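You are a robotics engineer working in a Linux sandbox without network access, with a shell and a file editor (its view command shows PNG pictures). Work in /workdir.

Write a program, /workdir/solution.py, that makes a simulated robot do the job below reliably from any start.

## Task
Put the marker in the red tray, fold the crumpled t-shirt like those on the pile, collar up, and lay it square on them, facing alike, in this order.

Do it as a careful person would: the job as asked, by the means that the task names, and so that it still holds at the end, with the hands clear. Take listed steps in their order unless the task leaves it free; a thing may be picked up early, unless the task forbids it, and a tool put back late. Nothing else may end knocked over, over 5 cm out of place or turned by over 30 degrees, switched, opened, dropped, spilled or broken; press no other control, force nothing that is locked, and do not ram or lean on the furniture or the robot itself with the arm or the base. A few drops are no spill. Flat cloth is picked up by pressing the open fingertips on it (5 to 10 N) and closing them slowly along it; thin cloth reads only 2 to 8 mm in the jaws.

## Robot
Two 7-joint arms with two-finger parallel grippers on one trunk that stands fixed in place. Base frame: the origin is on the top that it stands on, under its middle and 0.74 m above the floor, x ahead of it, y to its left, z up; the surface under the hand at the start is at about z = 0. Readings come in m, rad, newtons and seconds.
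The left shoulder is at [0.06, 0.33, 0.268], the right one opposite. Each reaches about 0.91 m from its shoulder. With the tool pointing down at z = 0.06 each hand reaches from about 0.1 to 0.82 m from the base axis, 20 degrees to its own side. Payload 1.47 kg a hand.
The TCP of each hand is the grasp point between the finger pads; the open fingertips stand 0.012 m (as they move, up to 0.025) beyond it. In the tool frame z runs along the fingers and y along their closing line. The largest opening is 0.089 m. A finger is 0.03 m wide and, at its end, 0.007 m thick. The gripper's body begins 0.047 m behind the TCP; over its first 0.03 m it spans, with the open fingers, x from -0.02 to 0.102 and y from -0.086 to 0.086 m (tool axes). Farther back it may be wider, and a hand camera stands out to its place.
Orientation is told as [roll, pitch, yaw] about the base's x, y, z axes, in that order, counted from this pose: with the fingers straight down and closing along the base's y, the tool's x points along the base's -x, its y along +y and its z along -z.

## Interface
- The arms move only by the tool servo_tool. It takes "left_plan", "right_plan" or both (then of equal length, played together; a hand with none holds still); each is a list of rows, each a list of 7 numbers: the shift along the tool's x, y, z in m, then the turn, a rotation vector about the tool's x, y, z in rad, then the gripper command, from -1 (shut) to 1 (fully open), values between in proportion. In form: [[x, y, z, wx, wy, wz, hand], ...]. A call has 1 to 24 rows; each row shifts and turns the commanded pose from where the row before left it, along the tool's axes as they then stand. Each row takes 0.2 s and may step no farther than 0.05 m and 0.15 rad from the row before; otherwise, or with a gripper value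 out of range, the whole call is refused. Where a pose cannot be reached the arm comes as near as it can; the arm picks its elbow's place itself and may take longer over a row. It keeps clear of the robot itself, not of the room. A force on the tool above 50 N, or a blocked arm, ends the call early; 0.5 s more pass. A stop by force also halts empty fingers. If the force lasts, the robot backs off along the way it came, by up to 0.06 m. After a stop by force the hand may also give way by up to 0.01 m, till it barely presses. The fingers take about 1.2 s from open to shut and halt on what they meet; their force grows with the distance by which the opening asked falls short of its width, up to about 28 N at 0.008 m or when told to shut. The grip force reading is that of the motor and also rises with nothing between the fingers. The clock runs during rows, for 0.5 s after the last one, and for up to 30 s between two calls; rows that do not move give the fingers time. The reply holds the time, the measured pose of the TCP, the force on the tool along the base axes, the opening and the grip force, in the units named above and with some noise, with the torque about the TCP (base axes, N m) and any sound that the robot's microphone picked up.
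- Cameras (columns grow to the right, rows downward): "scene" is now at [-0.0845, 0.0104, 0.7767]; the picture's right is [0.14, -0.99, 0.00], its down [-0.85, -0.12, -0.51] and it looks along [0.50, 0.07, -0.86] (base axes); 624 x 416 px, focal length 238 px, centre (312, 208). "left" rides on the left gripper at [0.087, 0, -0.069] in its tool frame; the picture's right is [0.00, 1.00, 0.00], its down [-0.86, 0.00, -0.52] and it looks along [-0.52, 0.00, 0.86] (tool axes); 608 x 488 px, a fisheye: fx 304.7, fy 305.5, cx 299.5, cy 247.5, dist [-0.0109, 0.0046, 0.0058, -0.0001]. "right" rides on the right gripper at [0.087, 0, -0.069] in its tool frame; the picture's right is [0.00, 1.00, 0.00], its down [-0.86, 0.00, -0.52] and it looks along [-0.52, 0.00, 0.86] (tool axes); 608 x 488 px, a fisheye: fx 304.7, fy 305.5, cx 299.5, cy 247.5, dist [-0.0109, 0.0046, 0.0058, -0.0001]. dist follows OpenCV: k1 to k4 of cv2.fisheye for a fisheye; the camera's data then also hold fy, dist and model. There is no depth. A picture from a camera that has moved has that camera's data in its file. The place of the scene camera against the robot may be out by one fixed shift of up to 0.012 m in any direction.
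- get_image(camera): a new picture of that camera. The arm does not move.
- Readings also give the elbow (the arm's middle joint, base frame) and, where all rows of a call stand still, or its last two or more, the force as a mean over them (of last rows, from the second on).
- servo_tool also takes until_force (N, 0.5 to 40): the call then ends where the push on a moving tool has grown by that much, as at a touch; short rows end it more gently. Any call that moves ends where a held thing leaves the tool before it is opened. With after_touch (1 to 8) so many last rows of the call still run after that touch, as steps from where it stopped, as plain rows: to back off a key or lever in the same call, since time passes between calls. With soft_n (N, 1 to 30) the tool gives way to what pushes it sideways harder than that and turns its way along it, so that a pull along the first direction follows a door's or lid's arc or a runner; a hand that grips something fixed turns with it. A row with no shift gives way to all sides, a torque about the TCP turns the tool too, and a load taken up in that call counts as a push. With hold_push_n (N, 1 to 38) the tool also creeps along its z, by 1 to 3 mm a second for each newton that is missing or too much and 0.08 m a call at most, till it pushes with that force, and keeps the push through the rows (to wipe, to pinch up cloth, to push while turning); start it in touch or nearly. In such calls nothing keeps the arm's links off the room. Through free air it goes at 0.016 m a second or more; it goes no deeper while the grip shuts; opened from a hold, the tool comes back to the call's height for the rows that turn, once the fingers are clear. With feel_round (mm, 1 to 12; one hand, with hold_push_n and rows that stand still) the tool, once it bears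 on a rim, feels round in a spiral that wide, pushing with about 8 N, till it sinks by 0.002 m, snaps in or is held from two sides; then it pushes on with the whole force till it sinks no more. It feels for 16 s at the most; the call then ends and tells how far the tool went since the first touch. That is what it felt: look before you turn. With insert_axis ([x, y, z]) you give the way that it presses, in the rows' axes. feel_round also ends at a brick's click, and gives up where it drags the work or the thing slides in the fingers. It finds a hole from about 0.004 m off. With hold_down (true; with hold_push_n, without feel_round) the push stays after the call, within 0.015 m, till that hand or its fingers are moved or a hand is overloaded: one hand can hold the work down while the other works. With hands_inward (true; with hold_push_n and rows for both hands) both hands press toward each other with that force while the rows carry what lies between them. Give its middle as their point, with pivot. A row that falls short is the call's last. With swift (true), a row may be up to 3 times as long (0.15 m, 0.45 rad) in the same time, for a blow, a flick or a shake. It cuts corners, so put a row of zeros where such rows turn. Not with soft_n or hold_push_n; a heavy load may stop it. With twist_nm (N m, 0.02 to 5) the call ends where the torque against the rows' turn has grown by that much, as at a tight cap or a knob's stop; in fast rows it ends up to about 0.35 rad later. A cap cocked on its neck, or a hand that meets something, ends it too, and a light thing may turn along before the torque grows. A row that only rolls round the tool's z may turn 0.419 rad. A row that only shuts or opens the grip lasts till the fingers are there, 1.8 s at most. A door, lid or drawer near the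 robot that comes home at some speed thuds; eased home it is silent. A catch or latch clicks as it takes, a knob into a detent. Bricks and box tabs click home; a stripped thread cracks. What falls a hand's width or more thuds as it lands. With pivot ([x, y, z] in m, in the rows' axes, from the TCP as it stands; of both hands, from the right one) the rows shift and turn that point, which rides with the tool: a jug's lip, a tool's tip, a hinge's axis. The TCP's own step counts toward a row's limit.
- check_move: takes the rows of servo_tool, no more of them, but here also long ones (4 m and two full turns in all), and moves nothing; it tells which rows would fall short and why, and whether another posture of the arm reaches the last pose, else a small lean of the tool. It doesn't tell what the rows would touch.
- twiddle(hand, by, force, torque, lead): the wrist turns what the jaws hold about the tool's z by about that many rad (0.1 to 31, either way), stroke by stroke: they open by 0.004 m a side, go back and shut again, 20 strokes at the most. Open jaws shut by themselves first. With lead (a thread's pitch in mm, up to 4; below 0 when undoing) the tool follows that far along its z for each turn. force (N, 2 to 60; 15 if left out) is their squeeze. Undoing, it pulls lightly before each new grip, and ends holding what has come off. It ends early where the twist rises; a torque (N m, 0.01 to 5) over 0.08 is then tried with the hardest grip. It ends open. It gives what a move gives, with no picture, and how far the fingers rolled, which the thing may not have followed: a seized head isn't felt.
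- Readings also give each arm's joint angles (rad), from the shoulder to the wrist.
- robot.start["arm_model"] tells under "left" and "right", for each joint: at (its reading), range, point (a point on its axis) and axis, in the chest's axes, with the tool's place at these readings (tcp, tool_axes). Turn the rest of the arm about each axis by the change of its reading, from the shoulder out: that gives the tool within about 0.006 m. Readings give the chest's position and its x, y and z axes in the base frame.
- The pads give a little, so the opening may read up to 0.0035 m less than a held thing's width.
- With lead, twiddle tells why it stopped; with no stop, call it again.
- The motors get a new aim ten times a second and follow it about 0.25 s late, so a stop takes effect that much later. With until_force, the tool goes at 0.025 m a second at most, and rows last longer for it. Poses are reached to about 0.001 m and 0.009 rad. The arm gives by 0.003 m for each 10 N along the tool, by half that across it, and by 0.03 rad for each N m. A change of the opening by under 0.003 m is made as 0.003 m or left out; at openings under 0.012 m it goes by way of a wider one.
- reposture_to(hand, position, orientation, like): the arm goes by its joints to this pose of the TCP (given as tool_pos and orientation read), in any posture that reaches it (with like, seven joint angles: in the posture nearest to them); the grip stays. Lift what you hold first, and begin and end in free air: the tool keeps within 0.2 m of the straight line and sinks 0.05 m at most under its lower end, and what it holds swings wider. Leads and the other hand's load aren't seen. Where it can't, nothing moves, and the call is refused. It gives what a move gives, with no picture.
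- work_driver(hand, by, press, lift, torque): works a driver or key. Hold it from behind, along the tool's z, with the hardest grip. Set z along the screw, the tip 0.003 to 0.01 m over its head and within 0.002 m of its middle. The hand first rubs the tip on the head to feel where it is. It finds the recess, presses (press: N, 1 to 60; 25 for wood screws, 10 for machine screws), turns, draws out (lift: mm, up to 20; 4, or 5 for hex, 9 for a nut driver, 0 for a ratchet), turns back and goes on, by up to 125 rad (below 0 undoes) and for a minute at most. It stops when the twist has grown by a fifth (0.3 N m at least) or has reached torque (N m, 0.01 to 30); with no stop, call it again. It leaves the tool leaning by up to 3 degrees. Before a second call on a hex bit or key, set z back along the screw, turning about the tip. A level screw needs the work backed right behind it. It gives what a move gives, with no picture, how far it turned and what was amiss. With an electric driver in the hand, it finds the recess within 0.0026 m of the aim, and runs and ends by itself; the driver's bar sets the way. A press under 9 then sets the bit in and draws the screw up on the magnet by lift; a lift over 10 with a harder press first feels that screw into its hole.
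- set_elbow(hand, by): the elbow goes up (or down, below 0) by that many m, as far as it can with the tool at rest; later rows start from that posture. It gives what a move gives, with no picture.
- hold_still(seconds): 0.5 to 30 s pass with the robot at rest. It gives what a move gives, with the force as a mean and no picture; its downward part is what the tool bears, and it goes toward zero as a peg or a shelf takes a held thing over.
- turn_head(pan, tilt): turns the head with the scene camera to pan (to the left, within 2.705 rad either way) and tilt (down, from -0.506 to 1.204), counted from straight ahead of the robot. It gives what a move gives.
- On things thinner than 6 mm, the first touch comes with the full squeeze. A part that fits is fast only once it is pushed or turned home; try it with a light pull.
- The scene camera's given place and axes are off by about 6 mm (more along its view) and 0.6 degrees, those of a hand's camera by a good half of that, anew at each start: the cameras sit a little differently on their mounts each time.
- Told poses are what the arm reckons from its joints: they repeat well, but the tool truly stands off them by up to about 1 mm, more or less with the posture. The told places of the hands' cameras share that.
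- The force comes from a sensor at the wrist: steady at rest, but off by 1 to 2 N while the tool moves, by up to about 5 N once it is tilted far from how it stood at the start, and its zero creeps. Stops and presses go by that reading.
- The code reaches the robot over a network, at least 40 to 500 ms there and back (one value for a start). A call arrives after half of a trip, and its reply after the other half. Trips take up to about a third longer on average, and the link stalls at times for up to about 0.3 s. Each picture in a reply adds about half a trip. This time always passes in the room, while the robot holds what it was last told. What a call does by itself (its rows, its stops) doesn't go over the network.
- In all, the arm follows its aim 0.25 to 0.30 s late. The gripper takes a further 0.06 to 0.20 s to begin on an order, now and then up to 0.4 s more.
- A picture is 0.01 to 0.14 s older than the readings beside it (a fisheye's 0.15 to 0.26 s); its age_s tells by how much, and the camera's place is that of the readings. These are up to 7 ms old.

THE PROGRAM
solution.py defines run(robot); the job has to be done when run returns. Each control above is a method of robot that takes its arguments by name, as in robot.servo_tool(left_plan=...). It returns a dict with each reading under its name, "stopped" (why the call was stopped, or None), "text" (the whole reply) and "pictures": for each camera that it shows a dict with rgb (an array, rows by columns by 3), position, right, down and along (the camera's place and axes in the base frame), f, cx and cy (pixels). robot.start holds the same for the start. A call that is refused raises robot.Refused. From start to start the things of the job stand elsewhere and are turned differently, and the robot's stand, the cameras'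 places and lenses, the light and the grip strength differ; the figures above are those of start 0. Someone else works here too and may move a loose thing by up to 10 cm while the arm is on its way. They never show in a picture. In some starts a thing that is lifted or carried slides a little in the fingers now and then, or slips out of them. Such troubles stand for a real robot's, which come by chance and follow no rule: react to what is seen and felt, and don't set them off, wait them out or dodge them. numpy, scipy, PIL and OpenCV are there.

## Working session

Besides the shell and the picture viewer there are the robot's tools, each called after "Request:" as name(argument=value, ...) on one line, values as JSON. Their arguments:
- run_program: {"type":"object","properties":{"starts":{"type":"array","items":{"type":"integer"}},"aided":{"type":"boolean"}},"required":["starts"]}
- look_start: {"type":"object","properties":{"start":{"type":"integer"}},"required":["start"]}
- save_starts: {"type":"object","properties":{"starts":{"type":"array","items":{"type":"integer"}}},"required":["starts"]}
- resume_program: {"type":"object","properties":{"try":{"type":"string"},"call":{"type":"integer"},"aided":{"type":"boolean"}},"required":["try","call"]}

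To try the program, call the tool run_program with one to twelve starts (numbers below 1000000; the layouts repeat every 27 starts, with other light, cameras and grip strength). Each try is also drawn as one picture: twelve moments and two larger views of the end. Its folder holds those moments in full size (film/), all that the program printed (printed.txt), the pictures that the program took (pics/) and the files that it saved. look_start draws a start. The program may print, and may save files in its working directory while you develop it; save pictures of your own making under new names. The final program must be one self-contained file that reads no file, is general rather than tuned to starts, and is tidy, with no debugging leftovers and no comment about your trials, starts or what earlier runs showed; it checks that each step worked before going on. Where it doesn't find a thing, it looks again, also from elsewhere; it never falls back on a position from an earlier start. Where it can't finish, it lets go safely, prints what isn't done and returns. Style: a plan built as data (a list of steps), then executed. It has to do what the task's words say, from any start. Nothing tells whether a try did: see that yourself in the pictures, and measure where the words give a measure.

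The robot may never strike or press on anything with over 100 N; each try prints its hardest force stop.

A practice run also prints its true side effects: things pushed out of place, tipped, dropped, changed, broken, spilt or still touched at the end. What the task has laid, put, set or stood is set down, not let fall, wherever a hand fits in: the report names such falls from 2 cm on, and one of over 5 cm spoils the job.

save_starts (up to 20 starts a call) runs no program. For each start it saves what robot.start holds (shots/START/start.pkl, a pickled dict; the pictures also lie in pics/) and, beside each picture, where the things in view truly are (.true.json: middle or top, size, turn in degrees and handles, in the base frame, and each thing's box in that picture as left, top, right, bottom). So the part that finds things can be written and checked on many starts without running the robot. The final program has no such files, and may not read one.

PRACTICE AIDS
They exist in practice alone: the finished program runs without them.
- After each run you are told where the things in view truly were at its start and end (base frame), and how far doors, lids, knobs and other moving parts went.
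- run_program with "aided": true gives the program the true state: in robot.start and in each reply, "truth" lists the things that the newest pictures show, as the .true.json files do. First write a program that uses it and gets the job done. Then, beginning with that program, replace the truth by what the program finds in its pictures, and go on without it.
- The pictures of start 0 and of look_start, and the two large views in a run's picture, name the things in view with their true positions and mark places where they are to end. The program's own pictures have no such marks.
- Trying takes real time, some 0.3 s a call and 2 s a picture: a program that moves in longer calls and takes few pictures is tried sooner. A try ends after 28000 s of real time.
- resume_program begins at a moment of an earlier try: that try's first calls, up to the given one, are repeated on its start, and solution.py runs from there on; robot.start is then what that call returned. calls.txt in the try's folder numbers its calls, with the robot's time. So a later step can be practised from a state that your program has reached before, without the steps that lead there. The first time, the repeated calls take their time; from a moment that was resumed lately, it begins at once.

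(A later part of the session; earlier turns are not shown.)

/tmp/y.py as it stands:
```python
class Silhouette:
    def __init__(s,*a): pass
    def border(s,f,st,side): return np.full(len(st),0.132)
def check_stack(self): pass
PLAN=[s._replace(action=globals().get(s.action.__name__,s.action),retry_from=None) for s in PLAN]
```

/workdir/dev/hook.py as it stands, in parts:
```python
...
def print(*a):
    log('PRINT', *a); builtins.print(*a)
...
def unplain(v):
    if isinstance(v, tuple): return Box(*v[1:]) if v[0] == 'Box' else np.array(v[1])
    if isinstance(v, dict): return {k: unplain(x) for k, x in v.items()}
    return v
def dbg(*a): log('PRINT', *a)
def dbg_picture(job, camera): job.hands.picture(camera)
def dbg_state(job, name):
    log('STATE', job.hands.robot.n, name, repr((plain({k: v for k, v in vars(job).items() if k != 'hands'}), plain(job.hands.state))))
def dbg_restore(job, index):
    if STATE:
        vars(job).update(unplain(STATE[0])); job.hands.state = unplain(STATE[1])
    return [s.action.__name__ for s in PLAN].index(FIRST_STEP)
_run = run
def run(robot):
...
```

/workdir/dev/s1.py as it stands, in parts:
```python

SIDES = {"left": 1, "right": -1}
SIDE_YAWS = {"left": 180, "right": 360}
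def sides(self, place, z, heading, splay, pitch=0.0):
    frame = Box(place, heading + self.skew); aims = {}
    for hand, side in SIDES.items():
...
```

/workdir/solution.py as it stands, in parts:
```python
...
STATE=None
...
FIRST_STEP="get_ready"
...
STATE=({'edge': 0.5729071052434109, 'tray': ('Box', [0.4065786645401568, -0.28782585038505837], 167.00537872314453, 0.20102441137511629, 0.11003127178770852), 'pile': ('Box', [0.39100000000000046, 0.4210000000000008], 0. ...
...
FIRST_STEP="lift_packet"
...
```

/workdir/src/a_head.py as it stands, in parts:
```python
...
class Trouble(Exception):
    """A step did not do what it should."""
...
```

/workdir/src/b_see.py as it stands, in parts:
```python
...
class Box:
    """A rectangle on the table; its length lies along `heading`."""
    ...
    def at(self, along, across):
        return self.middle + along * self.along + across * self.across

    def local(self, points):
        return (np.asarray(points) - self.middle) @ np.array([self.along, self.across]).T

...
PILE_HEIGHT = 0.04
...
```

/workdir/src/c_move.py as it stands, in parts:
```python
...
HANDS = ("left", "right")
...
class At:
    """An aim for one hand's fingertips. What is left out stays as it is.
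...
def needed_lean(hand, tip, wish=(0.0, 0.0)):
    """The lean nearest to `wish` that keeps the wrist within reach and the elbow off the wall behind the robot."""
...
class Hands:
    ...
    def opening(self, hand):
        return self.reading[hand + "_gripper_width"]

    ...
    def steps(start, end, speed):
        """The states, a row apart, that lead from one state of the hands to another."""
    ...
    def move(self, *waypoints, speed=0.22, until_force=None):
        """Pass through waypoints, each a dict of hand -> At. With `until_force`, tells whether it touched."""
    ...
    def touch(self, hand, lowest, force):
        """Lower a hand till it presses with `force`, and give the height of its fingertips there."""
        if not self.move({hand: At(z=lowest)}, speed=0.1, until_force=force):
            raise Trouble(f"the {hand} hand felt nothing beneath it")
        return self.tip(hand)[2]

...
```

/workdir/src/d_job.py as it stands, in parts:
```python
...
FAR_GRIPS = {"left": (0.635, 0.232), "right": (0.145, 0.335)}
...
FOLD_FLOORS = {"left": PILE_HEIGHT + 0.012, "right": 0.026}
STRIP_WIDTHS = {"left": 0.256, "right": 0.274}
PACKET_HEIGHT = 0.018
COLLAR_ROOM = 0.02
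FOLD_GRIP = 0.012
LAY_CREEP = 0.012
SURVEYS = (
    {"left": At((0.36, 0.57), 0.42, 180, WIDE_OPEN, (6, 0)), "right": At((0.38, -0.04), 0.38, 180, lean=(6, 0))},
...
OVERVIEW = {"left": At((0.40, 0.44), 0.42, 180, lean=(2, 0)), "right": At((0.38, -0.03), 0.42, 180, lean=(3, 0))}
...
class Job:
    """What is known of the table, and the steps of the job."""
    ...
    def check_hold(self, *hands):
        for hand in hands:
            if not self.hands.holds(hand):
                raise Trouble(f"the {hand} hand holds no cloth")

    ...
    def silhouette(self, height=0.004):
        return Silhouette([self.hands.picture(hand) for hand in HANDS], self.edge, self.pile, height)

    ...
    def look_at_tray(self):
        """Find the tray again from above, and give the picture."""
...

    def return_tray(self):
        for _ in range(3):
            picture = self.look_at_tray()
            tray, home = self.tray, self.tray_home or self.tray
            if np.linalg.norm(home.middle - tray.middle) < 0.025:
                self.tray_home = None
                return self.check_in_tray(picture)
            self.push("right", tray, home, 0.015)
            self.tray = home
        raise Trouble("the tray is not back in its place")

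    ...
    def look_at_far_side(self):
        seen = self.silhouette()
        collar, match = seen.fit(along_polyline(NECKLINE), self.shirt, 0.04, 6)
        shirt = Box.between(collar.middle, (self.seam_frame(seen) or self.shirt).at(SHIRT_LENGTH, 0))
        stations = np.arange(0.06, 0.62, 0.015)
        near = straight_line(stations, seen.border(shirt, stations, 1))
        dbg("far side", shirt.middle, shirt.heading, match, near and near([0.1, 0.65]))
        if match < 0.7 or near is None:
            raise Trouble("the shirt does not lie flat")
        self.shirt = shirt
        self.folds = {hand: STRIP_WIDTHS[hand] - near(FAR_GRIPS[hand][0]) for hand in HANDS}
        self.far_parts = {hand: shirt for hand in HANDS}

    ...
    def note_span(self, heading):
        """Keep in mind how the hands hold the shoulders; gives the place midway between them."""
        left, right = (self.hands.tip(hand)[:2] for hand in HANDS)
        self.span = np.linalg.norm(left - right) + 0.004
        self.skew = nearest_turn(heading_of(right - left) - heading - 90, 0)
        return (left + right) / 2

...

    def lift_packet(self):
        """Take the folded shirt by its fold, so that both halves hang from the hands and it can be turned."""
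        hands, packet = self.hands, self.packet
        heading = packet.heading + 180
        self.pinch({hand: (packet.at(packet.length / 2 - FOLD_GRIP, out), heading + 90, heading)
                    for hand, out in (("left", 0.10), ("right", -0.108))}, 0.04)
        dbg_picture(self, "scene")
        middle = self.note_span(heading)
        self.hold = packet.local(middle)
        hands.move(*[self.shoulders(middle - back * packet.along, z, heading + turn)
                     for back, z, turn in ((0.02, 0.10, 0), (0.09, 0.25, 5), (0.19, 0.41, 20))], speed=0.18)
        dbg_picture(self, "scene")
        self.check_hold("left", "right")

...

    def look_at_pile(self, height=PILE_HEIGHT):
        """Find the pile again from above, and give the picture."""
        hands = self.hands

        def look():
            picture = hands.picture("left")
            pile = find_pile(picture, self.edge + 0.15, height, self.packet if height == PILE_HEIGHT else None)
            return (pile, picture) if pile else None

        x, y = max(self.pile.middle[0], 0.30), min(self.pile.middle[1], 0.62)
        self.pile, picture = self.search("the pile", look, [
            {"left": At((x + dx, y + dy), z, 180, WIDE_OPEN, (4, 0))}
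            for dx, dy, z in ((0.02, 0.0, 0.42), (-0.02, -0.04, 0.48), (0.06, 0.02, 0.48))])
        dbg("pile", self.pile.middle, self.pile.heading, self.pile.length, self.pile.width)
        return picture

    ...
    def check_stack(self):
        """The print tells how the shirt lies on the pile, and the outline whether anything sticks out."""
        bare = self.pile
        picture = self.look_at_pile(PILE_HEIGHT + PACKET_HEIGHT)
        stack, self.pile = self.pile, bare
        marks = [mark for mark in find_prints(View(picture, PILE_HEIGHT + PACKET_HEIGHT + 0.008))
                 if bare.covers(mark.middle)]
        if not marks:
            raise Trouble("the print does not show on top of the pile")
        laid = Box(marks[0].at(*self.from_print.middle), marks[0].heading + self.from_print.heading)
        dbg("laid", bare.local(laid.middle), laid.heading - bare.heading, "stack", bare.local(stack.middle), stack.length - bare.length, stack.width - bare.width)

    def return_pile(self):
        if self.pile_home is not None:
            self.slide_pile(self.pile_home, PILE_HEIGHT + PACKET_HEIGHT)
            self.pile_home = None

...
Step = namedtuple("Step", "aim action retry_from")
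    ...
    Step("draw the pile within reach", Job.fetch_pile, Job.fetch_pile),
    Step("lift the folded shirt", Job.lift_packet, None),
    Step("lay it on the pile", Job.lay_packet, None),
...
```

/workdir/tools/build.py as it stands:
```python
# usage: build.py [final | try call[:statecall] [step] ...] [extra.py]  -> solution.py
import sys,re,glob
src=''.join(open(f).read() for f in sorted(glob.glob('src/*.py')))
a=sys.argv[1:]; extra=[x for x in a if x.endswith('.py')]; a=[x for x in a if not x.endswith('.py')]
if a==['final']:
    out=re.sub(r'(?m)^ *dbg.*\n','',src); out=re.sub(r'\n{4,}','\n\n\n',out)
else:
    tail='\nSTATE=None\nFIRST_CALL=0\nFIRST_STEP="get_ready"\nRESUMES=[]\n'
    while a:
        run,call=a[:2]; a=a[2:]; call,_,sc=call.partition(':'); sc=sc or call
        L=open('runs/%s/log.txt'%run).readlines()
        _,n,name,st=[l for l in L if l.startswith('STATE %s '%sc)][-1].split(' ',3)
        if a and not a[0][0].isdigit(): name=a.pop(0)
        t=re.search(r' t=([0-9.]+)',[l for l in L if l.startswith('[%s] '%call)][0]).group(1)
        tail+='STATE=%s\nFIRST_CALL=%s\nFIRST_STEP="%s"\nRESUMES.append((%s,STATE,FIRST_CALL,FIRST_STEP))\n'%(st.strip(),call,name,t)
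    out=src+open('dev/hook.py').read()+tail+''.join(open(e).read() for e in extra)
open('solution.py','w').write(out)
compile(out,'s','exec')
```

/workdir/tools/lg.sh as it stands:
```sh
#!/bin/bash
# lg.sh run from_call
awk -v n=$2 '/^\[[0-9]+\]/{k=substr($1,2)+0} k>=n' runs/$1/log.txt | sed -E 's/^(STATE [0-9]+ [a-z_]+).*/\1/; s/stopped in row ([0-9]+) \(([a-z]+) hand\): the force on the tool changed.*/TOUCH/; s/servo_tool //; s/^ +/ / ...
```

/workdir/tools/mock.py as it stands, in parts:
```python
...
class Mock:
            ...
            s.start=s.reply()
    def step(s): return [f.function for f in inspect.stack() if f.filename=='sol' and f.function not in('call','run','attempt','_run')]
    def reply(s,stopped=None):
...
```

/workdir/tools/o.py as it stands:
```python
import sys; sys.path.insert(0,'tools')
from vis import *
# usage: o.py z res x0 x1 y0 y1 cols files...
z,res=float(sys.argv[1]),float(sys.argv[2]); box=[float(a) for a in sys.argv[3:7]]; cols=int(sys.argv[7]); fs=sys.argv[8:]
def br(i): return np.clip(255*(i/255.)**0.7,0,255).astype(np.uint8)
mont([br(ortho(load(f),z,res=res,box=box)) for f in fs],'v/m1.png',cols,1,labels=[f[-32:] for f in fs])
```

View /workdir/v/m1.png

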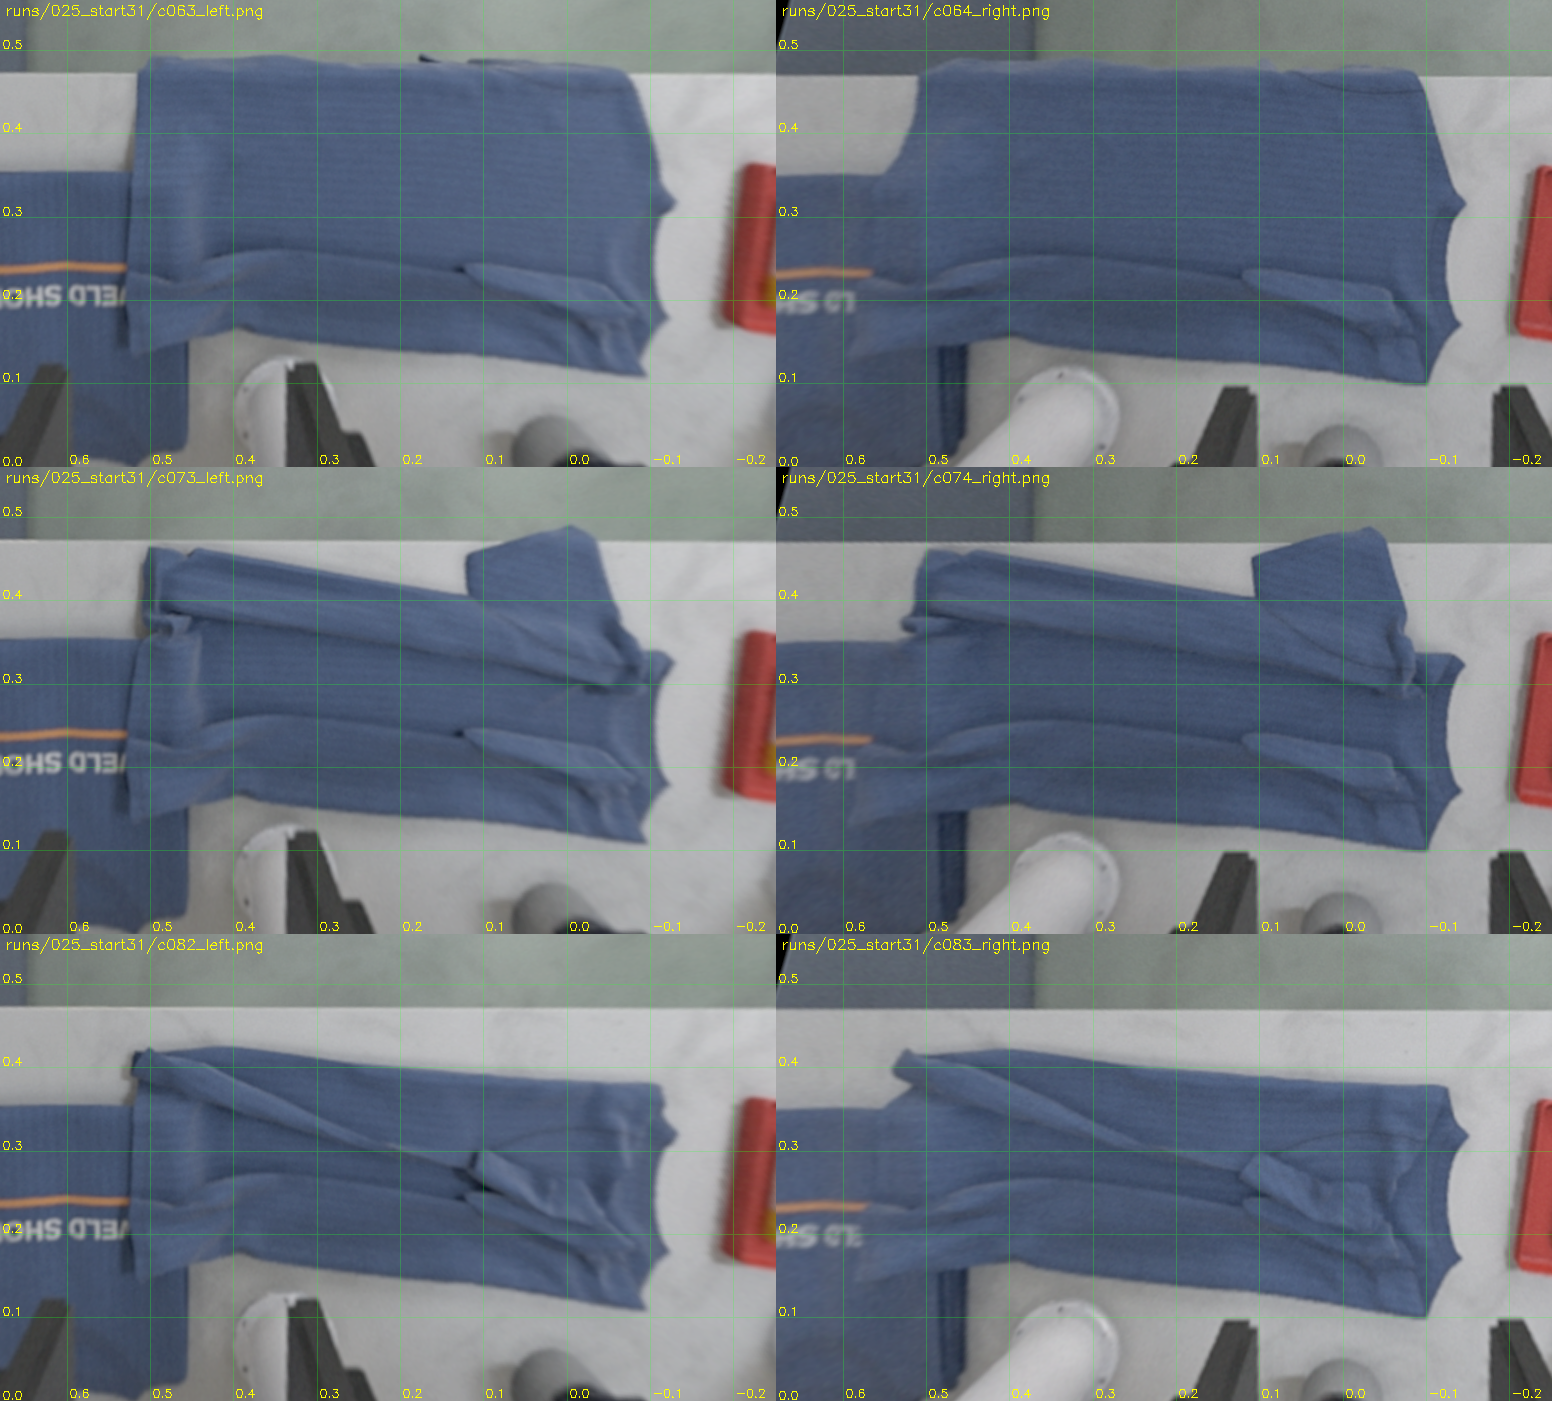

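```bash
cd /workdir; cp src/d_job.py dev/d_job_v8.txt; python3 - <<'E'
import re
s=open('src/d_job.py').read()
def rep(a,b):
    global s
    assert s.count(a)==1,(s.count(a),a); s=s.replace(a,b)
rep('''STRIP_WIDTHS = {"left": 0.256, "right": 0.274}
''','''STRIP_WIDTHS = {"left": 0.254, "right": 0.270}
WIDEST_FOLDS = {"left": 0.132, "right": 0.150}
''')
rep('''FOLD_GRIP = 0.012
LAY_CREEP = 0.012
''','''SIDES = {"left": 1, "right": -1}
SIDE_YAWS = {"left": 180, "right": 360}
FOUR_PLIES = 0.0057
''')
rep('''        self.folds = {hand: STRIP_WIDTHS[hand] - near(FAR_GRIPS[hand][0]) for hand in HANDS}
''','''        self.folds = {hand: min(STRIP_WIDTHS[hand] - near(FAR_GRIPS[hand][0]), WIDEST_FOLDS[hand]) for hand in HANDS}
''')
a=s.index('    def lift_packet(self):'); b=s.index('    def look_at_pile(')
s=s[:a]+'''    def take_packet(self):
        """Pinch both sides of the folded shirt near its collar, round both halves, so that nothing can unfold.
        The hands lean, so that the outer finger of each stays on the table."""
        hands, packet = self.hands, self.packet
        seen = self.silhouette(0.012)
        station = packet.local(self.hem.middle)[0] + 0.028
        borders = {hand: seen.border(packet, station + np.array([-0.012, 0.0, 0.012]), SIDES[hand]) for hand in HANDS}
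        dbg("edges", station, borders)
        if not all(np.isfinite(border).any() for border in borders.values()):
            raise Trouble("the folded shirt's sides are not seen")

        def jaws(hand, inset, z, opening, lean):
            place = packet.at(station, SIDES[hand] * (np.nanmax(borders[hand]) - inset))
            return At(place, z, packet.heading + SIDE_YAWS[hand], opening, -SIDES[hand] * lean * packet.across)

        lacking = HANDS
        for deeper, above in ((0.0, 0.12), (0.012, 0.05)):
            hands.move({hand: At(grip=0.05) for hand in lacking})
            hands.move(*[{hand: jaws(hand, 0.017 + deeper / 2, z, 0.05 + deeper, 14) for hand in lacking}
                         for z in (above, 0.035)])
            heights = {hand: hands.touch(hand, -0.006, 4.0) for hand in lacking}
            hands.move({hand: jaws(hand, 0.027 + deeper, heights[hand] - 0.001, 0.018, 23) for hand in lacking},
                       speed=0.011)
            hands.move({hand: At(grip=0.0) for hand in lacking})
            lacking = [hand for hand in lacking if hands.opening(hand) < FOUR_PLIES]
            if not lacking:
                break
        self.check_hold("left", "right")
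        self.hold = packet.local(self.note_span(packet.heading + 180))

    def sides(self, place, z, heading, splay, pitch=0.0):
        """Aims for the hands that hold the folded shirt's sides. The fingers lean toward each other by `splay`,
        and toward the collar by `pitch`."""
        frame, aims = Box(place, heading + self.skew), {}
        for hand, side in SIDES.items():
            spot = frame.at(0, side * self.span / 2)
            lean = needed_lean(hand, np.array([*spot, z]), -side * splay * frame.across - pitch * frame.along)
            aims[hand] = At(spot, z, heading + SIDE_YAWS[hand], lean=lean)
        return aims

    def lift_packet(self):
        packet = self.packet
        held, hang = Box(packet.at(*self.hold), packet.heading), packet.length / 2 - self.hold[0]
        self.hands.move(self.sides(held.at(0.01, 0), 0.08, held.heading, 20, 10),
                        self.sides(held.at(0.08, 0), 0.22, held.heading + 3, 18, 20),
                        self.sides(held.at(0.20, 0), hang + 0.08, held.heading + 15, 15, 20), speed=0.17)
        dbg_picture(self, "scene")
        self.check_hold("left", "right")

    def lay_packet(self):
        """Let the fold hang on to the pile's far end, and lay the shirt down from there."""
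        hands, heading = self.hands, self.pile.heading
        goal, hang = Box(self.pile.at(*self.hold), heading), self.packet.length / 2 - self.hold[0]
        hands.move(self.sides(goal.at(hang - 0.06, -0.17), hang + 0.08, heading - 30, 15, 10),
                   self.sides(goal.at(hang + 0.025, 0), hang + 0.065, heading, 15, 10), speed=0.15)
        dbg_picture(self, "scene")
        self.check_hold("left", "right")
        hands.move(self.sides(goal.at(hang + 0.025, 0), hang + 0.03, heading, 15, 10),
                   self.sides(goal.at(hang / 2, 0), PILE_HEIGHT + hang / 2 + 0.01, heading, 15, 15),
                   self.sides(goal.at(0.02, 0), PILE_HEIGHT + 0.06, heading, 20, 5),
                   self.sides(goal.middle, PILE_HEIGHT + 0.015, heading, 23), speed=0.10)
        hands.move({hand: At(grip=0.05) for hand in HANDS})
        self.span += 0.04
        hands.move(self.sides(goal.middle, PILE_HEIGHT + 0.025, heading, 20),
                   self.sides(goal.middle, PILE_HEIGHT + 0.10, heading, 15),
                   self.sides(goal.at(0.04, 0), 0.22, heading, 10), OVERVIEW)

'''+s[b:]
rep('''stack.length - bare.length, stack.width - bare.width)
''','''stack.length - bare.length, stack.width - bare.width)
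        if np.abs(bare.local(laid.middle)).max() > 0.025 or abs(laid.heading - bare.heading) > 6:
            raise Trouble("the shirt does not lie square on the pile")
        if max(stack.length - bare.length, stack.width - bare.width) > 0.04:
            raise Trouble("the shirt sticks out beyond the pile")
''')
rep('''    def return_tray(self):
        for _ in range(3):
            picture = self.look_at_tray()
            tray, home = self.tray, self.tray_home or self.tray
''','''    def return_tray(self):
        if self.tray is None:
            return
        for _ in range(3):
            picture = self.look_at_tray()
            tray, home = self.tray, self.tray_home or self.tray
''')
a=s.index('    Step("lift the folded shirt"')
s=s[:a]+'''    Step("take hold of the folded shirt", Job.take_packet, None),
    Step("lift it", Job.lift_packet, None),
    Step("lay it on the pile", Job.lay_packet, None),
    Step("see that it lies square", Job.check_stack, None),
]
TIDY_UP = [
    Step("have the tray in its place, with the marker in it", Job.return_tray, Job.return_tray),
    Step("have the pile in its place", Job.return_pile, Job.return_pile),
]
RETRIES = 5


def attempt(action, job):
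    """Carry out one action; gives what went wrong, if anything."""
    try:
        action(job)
    except (Trouble, job.hands.robot.Refused) as trouble:
        return str(trouble)
    return None


def carry_out(steps, job):
    """Work through a list of steps, going back where one fails and may be retried; gives the steps left undone."""
    actions = [step.action for step in steps]
    index, retries = 0, RETRIES
    dbg_start = dbg_restore(job, steps); index = dbg_start
    while index < len(steps):
        step = steps[index]
        dbg_state(job, step.action.__name__)
        trouble = attempt(step.action, job)
        if trouble is None:
            index += 1
            continue
        print(f"Could not {step.aim}: {trouble}.")
        attempt(Job.stand_clear, job)
        if step.retry_from is None or not retries:
            break
        index, retries = actions.index(step.retry_from), retries - 1
    return steps[index:]


def run(robot):
    job = Job(robot)
    undone = carry_out(PLAN, job)
    for step in TIDY_UP:
        undone += carry_out([step], job)
    if undone:
        print("Not done: " + "; ".join(step.aim for step in undone) + ".")
    else:
        print("Done: the marker is in the tray, and the shirt lies folded on the pile.")
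'''
open('src/d_job.py','w').write(s)
h=open('dev/hook.py').read()
a=h.index('def dbg_restore'); b=h.index('_run = run')
h=h[:a]+'''def dbg_restore(job, steps):
    if steps is not PLAN: return 0
    if STATE:
        vars(job).update(unplain(STATE[0])); job.hands.state = unplain(STATE[1])
    return ([s.action.__name__ for s in PLAN] + [FIRST_STEP]).index(FIRST_STEP)
'''+h[b:]
open('dev/hook.py','w').write(h)
E
grep -n "note_span" -A6 src/d_job.py | sed -n 1,30p; python3 tools/build.py 025_start42 101:102 take_packet /tmp/y.py; sed -i "s/'attempt','_run')/'attempt','_run','carry_out')/" tools/mock.py; python3 tools/mock.py;  grep -E "^ +[lr] |^\[" /tmp/mock/log.txt | cut -c1-150 | head -40
```

```text
468:        middle = self.note_span(strip.heading)
469-        aloft = np.array([min(0.38, self.edge - 0.135), max(-0.15, self.tray.y_range()[1] + 0.03)])
470-        heading = heading_of(strip.at(SHIRT_LENGTH, 0) * (1, 0) + (0.0, 0.25) - aloft)
471-        hands.move(self.shoulders(middle + (0.015, 0.025), 0.07, strip.heading),
472-                   self.shoulders((0.4 * middle[0] + 0.6 * aloft[0], aloft[1]), 0.22, (strip.heading + heading) / 2),
473-                   self.shoulders(aloft, 0.39, heading), speed=0.18)
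474-        self.check_hold("left", "right")
--
476:    def note_span(self, heading):
477-        """Keep in mind how the hands hold the shoulders; gives the place midway between them."""
478-        left, right = (self.hands.tip(hand)[:2] for hand in HANDS)
479-        self.span = np.linalg.norm(left - right) + 0.004
480-        self.skew = nearest_turn(heading_of(right - left) - heading - 90, 0)
481-        return (left + right) / 2
482-
--
563:        self.hold = packet.local(self.note_span(packet.heading + 180))
564-
565-    def sides(self, place, z, heading, splay, pitch=0.0):
566-        """Aims for the hands that hold the folded shirt's sides. The fingers lean toward each other by `splay`,
567-        and toward the collar by `pitch`."""
568-        frame, aims = Box(place, heading + self.skew), {}
569-        for hand, side in SIDES.items():
Could not have the tray in its place, with the marker in it: the tray was not found.
Could not have the tray in its place, with the marker in it: the tray was not found.
Could not have the tray in its place, with the marker in it: the tray was not found.
Could not have the tray in its place, with the marker in it: the tray was not found.
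Could not have the tray in its place, with the marker in it: the tray was not found.
Could not have the tray in its place, with the marker in it: the tray was not found.
Could not have the pile in its place: the pile was not found.
Not done: have the tray in its place, with the marker in it.
time 78.79999999999997
[102] pic c102_left 0.184
[103] pic c103_right 0.178
[104] servo_tool rows=1 t=0.8 real=0 
      l [0.4135, 0.4231, 0.4449] [0.0, 4.0, 180.0] F [0, 0, 0] w 0.05 q [-0.06, -0.37, -0.15, 1.79, -0.04, 1.65, -0.21] E 
      r [0.3787, -0.03, 0.445] [0.0, 3.0, 180.0] F [0, 0, 0] w 0.05 q [0.16, -0.12, 0.56, 1.53, 0.03, 1.67, 0.72] E 
[105] servo_tool rows=16 t=4.6 real=0 
      l [0.4457, 0.1915, 0.0593] [14.0, 0.0, 101.0] F [0, 0, 0] w 0.05 q [0.29, 0.23, 0.0, 2.26, 0.15, 0.87, -1.19] E 
      r [0.2083, 0.144, 0.0593] [14.0, 0.0, -79.0] F [0, 0, 0] w 0.05 q [0.64, 0.4, 0.71, 2.18, -0.8, 0.69, 0.16] E 
[106] servo_tool rows=3 t=7.0 real=0 touch
      l [0.4457, 0.1915, 0.028] [14.0, 0.0, 101.0] F [0, 0, 0] w 0.05 q [0.29, 0.33, 0.01, 2.27, 0.16, 0.77, -1.21] E 
[107] servo_tool rows=3 t=9.4 real=0 touch
      r [0.2083, 0.144, 0.028] [14.0, 0.0, -79.0] F [0, 0, 0] w 0.05 q [0.7, 0.51, 0.63, 2.17, -0.93, 0.64, 0.27] E 
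[108] servo_tool rows=5 t=11.0 real=0 
      l [0.4396, 0.1904, 0.0258] [23.0, 0.0, 101.0] F [0, 0, 0] w 0.018000000000000002 q [0.25, 0.39, 0.02, 2.14, 0.21, 0.98, -1.25] E 
      r [0.2146, 0.1453, 0.0258] [23.0, 0.0, -79.0] F [0, 0, 0] w 0.018000000000000002 q [0.81, 0.47, 0.56, 2.19, -1.11, 0.68, 0.46] E 
[109] servo_tool rows=1 t=11.8 real=0 
      l [0.4396, 0.1904, 0.0258] [23.0, 0.0, 101.0] F [0, 0, 0] w 0.006 q [0.25, 0.39, 0.02, 2.14, 0.21, 0.98, -1.25] E 
      r [0.2146, 0.1453, 0.0258] [23.0, 0.0, -79.0] F [0, 0, 0] w 0.006 q [0.81, 0.47, 0.56, 2.19, -1.11, 0.68, 0.46] E 
[110] servo_tool rows=14 t=15.2 real=0 
      l [0.4676, 0.0176, 0.3792] [10.0, -9.0, 116.0] F [0, 0, 0] w 0.006 q [0.57, 0.39, 0.07, 1.07, 0.05, 1.9, -0.46] E 
      r [0.2756, -0.0777, 0.3792] [-9.0, 9.0, -64.0] F [0, 0, 0] w 0.006 q [0.69, -0.4, 0.02, 2.0, 0.21, 1.65, -1.32] E 
[111] pic c111_scene 0.025
[112] servo_tool rows=19 t=19.6 real=0 
      l [0.5923, 0.5328, 0.3644] [11.0, 1.0, -180.0] F [0, 0, 0] w 0.006 q [-0.2, 0.46, -0.39, 1.06, 0.35, 1.73, -0.51] E 
      r [0.5859, 0.2956, 0.3552] [50.0, -16.0, -7.0] F [0, 0, 0] w 0.006 q [0.69, 0.74, 0.23, 1.05, 0.34, 0.55, -2.57] E 
[113] pic c113_scene 0.025
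[114] servo_tool rows=24 t=25.0 real=0 
      l [0.2928, 0.5378, 0.078] [23.0, -0.0, 180.0] F [0, 0, 0] w 0.006 q [-0.27, -0.02, -0.62, 2.52, 0.29, 0.97, -1.09] E 
      r [0.2928, 0.3041, 0.078] [23.0, -0.0, -0.0] F [0, 0, 0] w 0.006 q [1.09, 0.66, 0.13, 1.72, 0.19, 0.4, -2.12] E 
[115] servo_tool rows=1 t=25.8 real=0 
      l [0.2928, 0.5378, 0.078] [23.0, -0.0, 180.0] F [0, 0, 0] w 0.05 q [-0.27, -0.02, -0.62, 2.52, 0.29, 0.97, -1.09] E 
      r [0.2928, 0.3041, 0.078] [23.0, -0.0, -0.0] F [0, 0, 0] w 0.05 q [1.09, 0.66, 0.13, 1.72, 0.19, 0.4, -2.12] E 
[116] servo_tool rows=15 t=29.4 real=0 
      l [0.3576, 0.5102, 0.3199] [6.0, 1.0, -180.0] F [0, 0, 0] w 0.05 q [-0.22, -0.43, -0.31, 2.17, -0.03, 1.42, -0.5] E 
      r [0.3501, 0.1698, 0.3199] [3.0, 5.0, -67.0] F [0, 0, 0] w 0.05 q [1.18, 0.27, -0.18, 1.47, 0.09, 1.31, -0.97] E 
[117] servo_tool rows=15 t=33.0 real=0 
      l [0.3992, 0.44, 0.445] [0.0, 2.0, 180.0] F [0, 0, 0] w 0.05 q [-0.15, -0.36, -0.12, 1.78, -0.03, 1.69, -0.27] E 
      r [0.3787, -0.03, 0.445] [0.0, 3.0, 180.0] F [0, 0, 0] w 0.05 q [1.14, -0.1, -0.33, 1.53, -0.07, 1.67, 0.8] E 
[118] servo_tool rows=7 t=35.0 real=0 
      r [0.4366, -0.2878, 0.325] [0.0, -0.0, 180.0] F [0, 0, 0] w 0.089 q [0.93, -0.45, -0.66, 2.1, -0.27, 1.42, 0.37] E 
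```

```bash
cd /workdir; python3 tools/build.py
```

```text
(no output)
```

Request:
run_program(starts=[223,224])

```text
start 223: the program ran to its end; ended at 197 s after 87 calls; force stops 0; side effects: none; picture: runs/027_start223/film.png
truly, at the start (base frame, m): marker middle [0.548, 0.463, 0.01], turned 94.0 degrees; red tray top [0.455, -0.194, 0.004], turned 125.0 degrees; blue work t-shirt middle [0.402, 0.204, 0.02], its own corners (two of the hem, then the upper outer ends) [[0.478, -0.049, 0.01], [0.417, 0.145, 0.001], [0.383, 0.245, 0.02], [0.412, -0.061, 0.006]], the middle of its top edge [0.374, 0.158, 0.002], 25% lying open; red tray middle [0.455, -0.194, 0.013], turned 125.0 degrees; folded blue t-shirt middle [0.327, 0.639, 0.029], turned 91.0 degrees; folded blue t-shirt middle [0.321, 0.633, 0.01], turned 89.0 degrees
truly, at the end (base frame, m): marker middle [0.458, -0.203, 0.014], turned -144.0 degrees; red tray top [0.452, -0.198, 0.004], turned 125.0 degrees; blue work t-shirt middle [0.3, 0.191, 0.011], its own corners (two of the hem, then the upper outer ends) [[0.282, 0.542, 0.05], [0.385, 0.522, 0.061], [0.284, 0.011, 0.013], [0.204, -0.005, 0.005]], the middle of its top edge [0.265, -0.102, 0.002], 49% lying open; red tray middle [0.452, -0.198, 0.013], turned 125.0 degrees
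Could not lift the shoulders: the right hand felt nothing beneath it.
Not done: lift the shoulders; fold the shirt in half; measure the folded shirt; draw the pile within reach; take hold of the folded shirt; lift it; lay it on the pile; see that it lies square.

start 224: the program ran to its end; ended at 242 s after 115 calls; force stops 0; side effects: none; picture: runs/027_start224/film.png
truly, at the start (base frame, m): marker middle [0.555, 0.329, 0.01], turned 90.0 degrees; red tray top [0.474, -0.277, 0.004], turned 89.0 degrees; blue work t-shirt middle [0.402, 0.104, 0.02], its own corners (two of the hem, then the upper outer ends) [[0.478, -0.149, 0.01], [0.417, 0.045, 0.001], [0.383, 0.145, 0.02], [0.412, -0.161, 0.006]], the middle of its top edge [0.374, 0.058, 0.002], 25% lying open; red tray middle [0.474, -0.277, 0.013], turned 89.0 degrees; folded blue t-shirt middle [0.327, 0.539, 0.029], turned 91.0 degrees; folded blue t-shirt middle [0.321, 0.533, 0.01], turned 89.0 degrees
truly, at the end (base frame, m): marker middle [0.472, -0.275, 0.014], turned -180.0 degrees; red tray top [0.474, -0.277, 0.004], turned 89.0 degrees; blue work t-shirt middle [0.353, 0.538, 0.054], its own corners (two of the hem, then the upper outer ends) [[0.209, 0.461, 0.047], [0.208, 0.573, 0.05], [0.336, 0.646, 0.055], [0.324, 0.437, 0.056]], the middle of its top edge [0.184, 0.538, 0.046], 28% lying open; red tray middle [0.474, -0.277, 0.013], turned 89.0 degrees; folded blue t-shirt middle [0.327, 0.545, 0.029], turned 93.0 degrees; folded blue t-shirt middle [0.321, 0.539, 0.01], turned 90.0 degrees
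Done: the marker is in the tray, and the shirt lies folded on the pile.
```

```bash
cd /workdir; tools/lg.sh 027_start223 56 | grep -v TRUTH | head -90; ls runs/027_start223/c0[5-9]*.png | tr '\n' ' '
```

```text
[56] rows=5 t=123.7 real=497 
 l [0.2227,0.5446,0.1979] [-10.0,-13.0,-89.0] F [0.0,-2.5,-0.7] w 0.0027 E -0.047
 r [0.1554,-0.0159,0.2322] [-1.0,-5.0,-90.0] F [0.4,1.2,-0.5] w 0.0039 E -0.015
[57] rows=2 t=124.9 real=506 
 l [0.2223,0.5397,0.1585] [-9.0,-12.0,-89.0] F [0.0,-1.6,-0.7] w 0.0027 E -0.044
 r [0.1404,-0.013,0.1899] [-1.0,-3.0,-90.0] F [0.1,0.9,-0.3] w 0.0039 E -0.0148
STATE 57 fold_near_side
[58] pic c058_right 0.234
PRINT near side [ 0.2515 -0.1219] 84.54950716838987 1.0
[59] rows=10 t=128.3 real=531 
 l [0.2424,0.5323,0.077] [0.0,0.0,-90.0] F [0.2,-1.0,0.0] w 0.0027 E -0.034
 r [0.2056,-0.0195,0.0507] [0.0,0.0,-90.0] F [0.3,0.6,-0.1] w 0.0039 E 0.0689
[60] pic c060_right 0.245
PRINT ease 0.8015551658431803
[61] rows=1 t=129.8 real=543 
 l [0.2418,0.5284,0.0763] [0.0,0.0,-90.0] F [0.2,-0.1,0.2] w 0.0027 E -0.036
 r [0.2057,-0.0159,0.051] [0.0,0.0,-90.0] F [0.1,-0.3,-0.1] w 0.0039 E 0.0711
PRINT ease -0.10308969532190829
[62] rows=1 t=131.6 real=553 
 l [0.2418,0.5284,0.0763] [0.0,0.0,-90.0] F [0.2,0.1,-0.1] w 0.0495 E -0.036
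 r [0.2057,-0.0157,0.051] [0.0,0.0,-90.0] F [0.1,-0.4,-0.2] w 0.0499 E 0.0711
[63] rows=20 t=137.3 real=563 
 l [0.3987,0.4404,0.4447] [0.0,2.0,-180.0] F [0.3,-0.1,-0.2] w 0.0495 E -0.005
 r [0.377,-0.0287,0.4449] [0.0,3.0,-180.0] F [-0.3,-0.4,0.0] w 0.0499 E 0.0691
STATE 63 look_at_far_side
[64] pic c064_left 0.225
[65] pic c065_right 0.225
PRINT seam [0.245 0.246 0.247 0.246 0.247 0.244 0.241 0.235 0.235 0.236]
PRINT far side [ 0.2535 -0.1204] 84.488535604381 1.0 [0.1327 0.1189]
STATE 65 haul_in
PRINT short {'left': np.float64(-0.03714567126850257),'right': np.float64(0.018573739365807973)}
STATE 65 fold_far_side
[66] rows=15 t=142.4 real=569 
 l [0.5453,0.4903,0.0694] [0.0,0.0,-96.0] F [-0.2,-0.3,-0.2] w 0.041 E 0.2181
 r [0.5809,-0.0049,0.0692] [0.0,0.0,85.0] F [0.0,0.0,-0.2] w 0.041 E 0.2571
[67] rows=3 t=145.3 real=577 TOUCH
 l [0.5458,0.4907,0.0269] [0.0,0.0,-96.0] F [0.1,-0.4,1.5] w 0.041 E 0.2409
[68] rows=3 t=148.3 real=592 TOUCH
 r [0.5811,-0.0051,0.0261] [-0.0,-0.0,85.0] F [0.1,-0.1,0.6] w 0.0495 E 0.2691
[69] rows=2 t=154.3 real=634 
 l [0.5464,0.4909,0.0276] [0.0,0.0,-96.0] F [-0.5,-0.7,3.7] w 0.0035 E 0.2409
 r [0.5809,-0.0049,0.0273] [0.0,-0.0,85.0] F [-0.3,0.2,3.4] w 0.0039 E 0.2678
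[70] rows=17 t=159.4 real=668 
 l [0.3909,0.5054,0.0771] [0.0,0.0,-96.0] F [0.3,-0.2,0.2] w 0.0031 E 0.092
 r [0.2747,0.0246,0.053] [0.0,0.0,85.0] F [0.1,-0.3,-0.2] w 0.0035 E 0.1201
PRINT ease -0.07216397176536136
PRINT ease -0.07216397176536136
[71] rows=1 t=161.0 real=677 
 l [0.3909,0.5054,0.077] [0.0,0.0,-96.0] F [-0.1,0.0,0.0] w 0.0503 E 0.092
 r [0.2747,0.0246,0.0528] [0.0,0.0,85.0] F [-0.2,-0.2,-0.2] w 0.0495 E 0.1201
[72] rows=20 t=166.1 real=685 
 l [0.3988,0.4398,0.4458] [0.0,2.0,-180.0] F [0.4,-0.3,0.1] w 0.0503 E -0.0061
 r [0.381,-0.029,0.4469] [0.0,3.0,-180.0] F [-0.2,-0.3,-0.1] w 0.0495 E 0.0789
STATE 72 lift_shoulders
[73] pic c073_left 0.235
[74] pic c074_right 0.225
PRINT strip [ 0.2724 -0.1222] 84.68374653969259 [0.2715 0.2531] {'left': array([ 0.3843,-0.0824]),'right': array([ 0.1403,-0.3791])}
[75] rows=17 t=171.2 real=691 
 l [0.3843,-0.0826,0.0857] [-0.0,0.0,175.0] F [-0.6,-0.7,0.5] w 0.0413 E 0.1609
 r [0.1543,-0.3876,0.0974] [-19.0,-34.0,-180.0] F [0.1,-0.4,0.4] w 0.041 E -0.057
 SHORT left [  0.3843  -0.0824   0.035  174.6837   0.       0.       0.04  ] [  0.3843  -0.0826   0.0607 174.6948   0.0106   0.1141   0.04  ] clock: 171.2 | left_tool_pos: [0.3843,-0.0826,0.
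 SHORT right [  0.1403  -0.3791   0.035  174.6837 -28.153   17.2164   0.04  ] [  0.141   -0.3794   0.0779 174.521  -32.9025  20.1758   0.04  ] clock: 171.2 | left_tool_pos: [0.3843,-0.0826,0
[76] rows=4 t=174.8 real=699 TOUCH
 l [0.3859,-0.0829,0.0295] [0.0,0.0,175.0] F [0.3,-0.3,2.6] w 0.0382 E 0.18
[77] rows=5 t=175.8 real=704 
 r [0.1547,-0.3875,0.0975] [-19.0,-34.0,-180.0] F [0.1,-0.5,0.4] w 0.041 E -0.057
 SHORT right [  0.1414  -0.3794  -0.006  174.5782 -32.808   20.0476   0.04  ] [  0.1414  -0.3794   0.0779 174.5571 -32.9177  20.0547   0.04  ] clock: 175.8 | left_tool_pos: [0.3852,-0.0824,0
PRINT Could not lift the shoulders: the right hand felt nothing beneath it.
[78] rows=1 t=176.9 real=709 
 l [0.3852,-0.0823,0.0293] [0.0,0.0,175.0] F [0.5,-0.4,2.3] w 0.0382 E 0.1801
 r [0.1547,-0.3875,0.0975] [-19.0,-34.0,-180.0] F [0.1,-0.5,0.4] w 0.041 E -0.057
[79] rows=6 t=178.9 real=714 
 l [0.3842,-0.0815,0.2734] [0.0,-0.0,175.0] F [-0.1,-0.4,0.1] w 0.0382 E 0.124
 r [0.1588,-0.3899,0.2648] [-31.0,-47.0,-172.0] F [0.0,-0.6,0.3] w 0.041 E -0.05
STATE 79 return_tray
[80] rows=9 t=182.3 real=716 
 r [0.4916,-0.2771,0.3255] [0.0,-0.0,180.0] F [-0.3,-0.5,-0.1] w 0.0889 E 0.0699
[81] pic c081_right 0.228
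PRINT tray [ 0.4624 -0.2763] -144.60520553588867 0.19804591334289665 0.10957743026485739
[82] rows=12 t=186.8 real=720 
 r [0.4849,-0.3643,0.0663] [0.0,-0.0,125.0] F [-0.1,-0.4,0.0] w 0.0889 E 0.1528
[83] rows=3 t=189.5 real=722 
 r [0.4849,-0.3643,0.0208] [0.0,-0.0,125.0] F [0.0,-0.4,-0.2] w 0.0889 E 0.1878
[84] rows=8 t=191.9 real=723 
 r [0.4704,-0.2716,0.0207] [0.0,0.0,125.0] F [-0.1,-0.4,0.3] w 0.0889 E 0.174
[85] rows=6 t=194.1 real=725 
 r [0.4782,-0.284,0.1611] [0.0,-0.0,125.0] F [-0.3,-0.3,0.0] w 0.0889 E 0.091
[86] rows=8 t=196.6 real=726 
 r [0.4857,-0.1952,0.3252] [0.0,0.0,-180.0] F [-0.2,-0.4,0.0] w 0.0889 E 0.081
[87] pic c087_right 0.239
runs/027_start223/c054_scene.png runs/027_start223/c058_right.png runs/027_start223/c060_right.png runs/027_start223/c064_left.png runs/027_start223/c065_right.png runs/027_start223/c073_left.png runs/027_start223/c074_right.png runs/027_start223/c081_right.png runs/027_start223/c087_right.png 
```

```bash
cd /workdir; tools/lg.sh 027_start224 45 | grep -E "PRINT|STATE|SHORT|pic" | cut -c1-170; tools/lg.sh 027_start224 88 | head -40
```

```text
PRINT tension 1.35
[48] pic c048_scene 0.025
STATE 51 fold_near_side
[52] pic c052_right 0.181
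PRINT near side [ 0.2477 -0.1733] 84.12536808747998 1.0
[54] pic c054_right 0.187
PRINT ease 0.04618492867501822
PRINT ease 0.04618492867501822
STATE 56 look_at_far_side
[57] pic c057_left 0.163
[58] pic c058_right 0.19
PRINT seam [0.271 0.272 0.271 0.27  0.269 0.264 0.257 0.256 0.257 0.256]
PRINT far side [ 0.2439 -0.1636] 81.60333215107775 1.0  
STATE 58 haul_in
PRINT short {'left': np.float64(-0.026403567471479344),'right': np.float64(0.004268645826682627)}
STATE 58 fold_far_side
PRINT ease 0.15009858013346367
PRINT ease 0.15009858013346367
STATE 65 lift_shoulders
[66] pic c066_left 0.176
[67] pic c067_right 0.207
PRINT strip [ 0.2577 -0.1656] 82.30357903381056 [0.2632 0.2619] {'left': array([ 0.367,-0.131]),'right': array([ 0.1616,-0.1032])}
STATE 72 fold_in_half
[73] pic c073_scene 0.017
[74] pic c074_left 0.162
[75] pic c075_right 0.189
PRINT hem [0.3421 0.2083] 97.11933875848212 1.0
[77] pic c077_scene 0.029
PRINT ease -0.030797936689757235
PRINT ease -0.030797936689757235
STATE 79 measure_packet
[80] pic c080_left 0.192
[81] pic c081_right 0.209
PRINT ends [0.159 0.163 0.166 0.167 0.173 0.181 0.175 0.169 0.163 0.159 0.155 0.144 0.151 0.157 0.172 0.183 0.179 0.179 0.178 0.177 0.176 0.174 0.158] [0.159 0.16  0.161 
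PRINT packet [0.3501 0.0859] -83.49452110462722 0.34299999999999997 0.2885
PRINT print [0.3653 0.0308] -85.58523689222022 0.16769742816641212 [-0.0561 -0.0108]
STATE 81 fetch_pile
[83] pic c083_left 0.186
PRINT pile [0.3333 0.5392] 1.2188751697540283 0.3436056391185995 0.27580991882035055
[89] pic c089_left 0.175
PRINT pile [0.396 0.414] 0.0 0.3440000000000003 0.28000000000000025
STATE 89 take_packet
[90] pic c090_left 0.163
[91] pic c091_right 0.19
PRINT edges -0.09457021302089813 {'left': array([0.142,0.137,0.14 ]),'right': array([0.132,0.132,0.135])}
STATE 97 lift_packet
[99] pic c099_scene 0.034
STATE 99 lay_packet
[101] pic c101_scene 0.028
STATE 105 check_stack
[107] pic c107_left 0.16
PRINT pile [0.402 0.412] 0.0 0.3440000000000003 0.3040000000000002
PRINT laid [ 0.0072 -0.0031] -1.4854409021733233 stack [ 0.006 -0.002] 0.0 0.023999999999999966
STATE 107 return_tray
[109] pic c109_right 0.194
PRINT tray [ 0.4689 -0.2755] 178.66777801513672 0.2031078685091383 0.11103973100405587
STATE 109 return_pile
[115] pic c115_left 0.192
PRINT pile [0.3398 0.54  ] 2.7263107299804688 0.34477655582051636 0.3037510440307782
PRINT Done: the marker is in the tray,and the shirt lies folded on the pile.
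[88] rows=12 t=180.0 real=839 
 l [0.4163,0.4234,0.4436] [0.0,4.0,-180.0] F [0.0,0.0,0.0] w 0.0887 E 0.0102
[89] pic c089_left 0.175
PRINT pile [0.396 0.414] 0.0 0.3440000000000003 0.28000000000000025
STATE 89 take_packet
[90] pic c090_left 0.163
[91] pic c091_right 0.19
PRINT edges -0.09457021302089813 {'left': array([0.142,0.137,0.14 ]),'right': array([0.132,0.132,0.135])}
[92] rows=1 t=183.7 real=845 
 l [0.4163,0.4236,0.4436] [0.0,4.0,-180.0] F [0.1,0.0,0.0] w 0.05 E 0.0102
 r [0.3795,-0.0298,0.4441] [0.0,3.0,-180.0] F [0.3,-0.3,-0.2] w 0.05 E 0.077
[93] rows=15 t=187.6 real=850 
 l [0.4685,0.1953,0.059] [14.0,0.0,96.0] F [0.2,-0.3,0.0] w 0.05 E 0.1941
 r [0.2151,0.1658,0.0585] [14.0,-0.0,-83.0] F [0.5,-0.5,0.0] w 0.05 E 0.1209
[94] rows=3 t=190.0 real=860 TOUCH
 l [0.4689,0.1952,0.0293] [14.0,0.0,96.0] F [-0.4,-0.3,1.6] w 0.0496 E 0.2121
[95] rows=3 t=192.3 real=876 TOUCH
 r [0.2152,0.1666,0.0297] [14.0,-0.0,-84.0] F [0.5,-0.8,1.9] w 0.0503 E 0.127
[96] rows=5 t=194.0 real=894 
 l [0.4639,0.1941,0.0286] [23.0,0.0,96.0] F [1.5,-0.6,2.7] w 0.0177 E 0.2348
 r [0.2228,0.1666,0.0305] [23.0,0.0,-84.0] F [-0.2,-0.9,5.3] w 0.0197 E 0.1108
[97] rows=1 t=196.2 real=919 
 l [0.4633,0.1937,0.0294] [23.0,0.0,96.0] F [-1.4,0.0,8.1] w 0.0065 E 0.2348
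 r [0.2242,0.1672,0.0318] [23.0,1.0,-83.0] F [2.1,-0.1,6.8] w 0.0105 E 0.111
STATE 97 lift_packet
[98] rows=14 t=199.7 real=958 
 l [0.4755,0.0201,0.3705] [8.0,-9.0,111.0] F [-1.1,-0.6,-1.0] w 0.0061 E 0.202
 r [0.2639,-0.0619,0.3697] [-7.0,6.0,-69.0] F [1.3,0.2,-1.3] w 0.0092 E 0.0483
[99] pic c099_scene 0.034
STATE 99 lay_packet
[100] rows=20 t=205.8 real=1025 
 l [0.5925,0.5351,0.3555] [11.0,0.0,-180.0] F [0.1,-0.2,-0.6] w 0.0061 E 0.2231
 r [0.586,0.2851,0.3476] [48.0,-14.0,-7.0] F [0.4,0.6,-1.1] w 0.0088 E 0.2091
[101] pic c101_scene 0.028
[102] rows=23 t=211.5 real=1090 
 l [0.3008,0.5404,0.0785] [23.0,-0.0,-180.0] F [0.8,-0.1,0.4] w 0.0061 E 0.0959
 r [0.3016,0.2942,0.0794] [22.0,-0.0,0.0] F [1.4,-0.8,1.0] w 0.0085 E 0.108
[103] rows=1 t=214.1 real=1110 
 l [0.3006,0.5407,0.0783] [23.0,-0.0,-180.0] F [0.2,0.1,0.2] w 0.0503 E 0.0959
 r [0.3015,0.2937,0.0775] [22.0,-0.0,0.0] F [0.2,-0.1,-0.1] w 0.0496 E 0.108
```

```bash
cd /workdir; R=runs/027_start223; S=runs/027_start224; python3 tools/o.py 0.008 0.0013 0.0 0.66 -0.42 0.68 2 $R/c064_left.png $R/c074_right.png $S/c057_left.png $S/c067_right.png; cp v/m1.png v/m2.png; python3 tools/o.py 0.05 0.0009 0.1 0.62 -0.15 0.72 2 $S/c091_right.png $S/c089_left.png $S/c107_left.png $S/c115_left.png
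```

```text
(no output)
```

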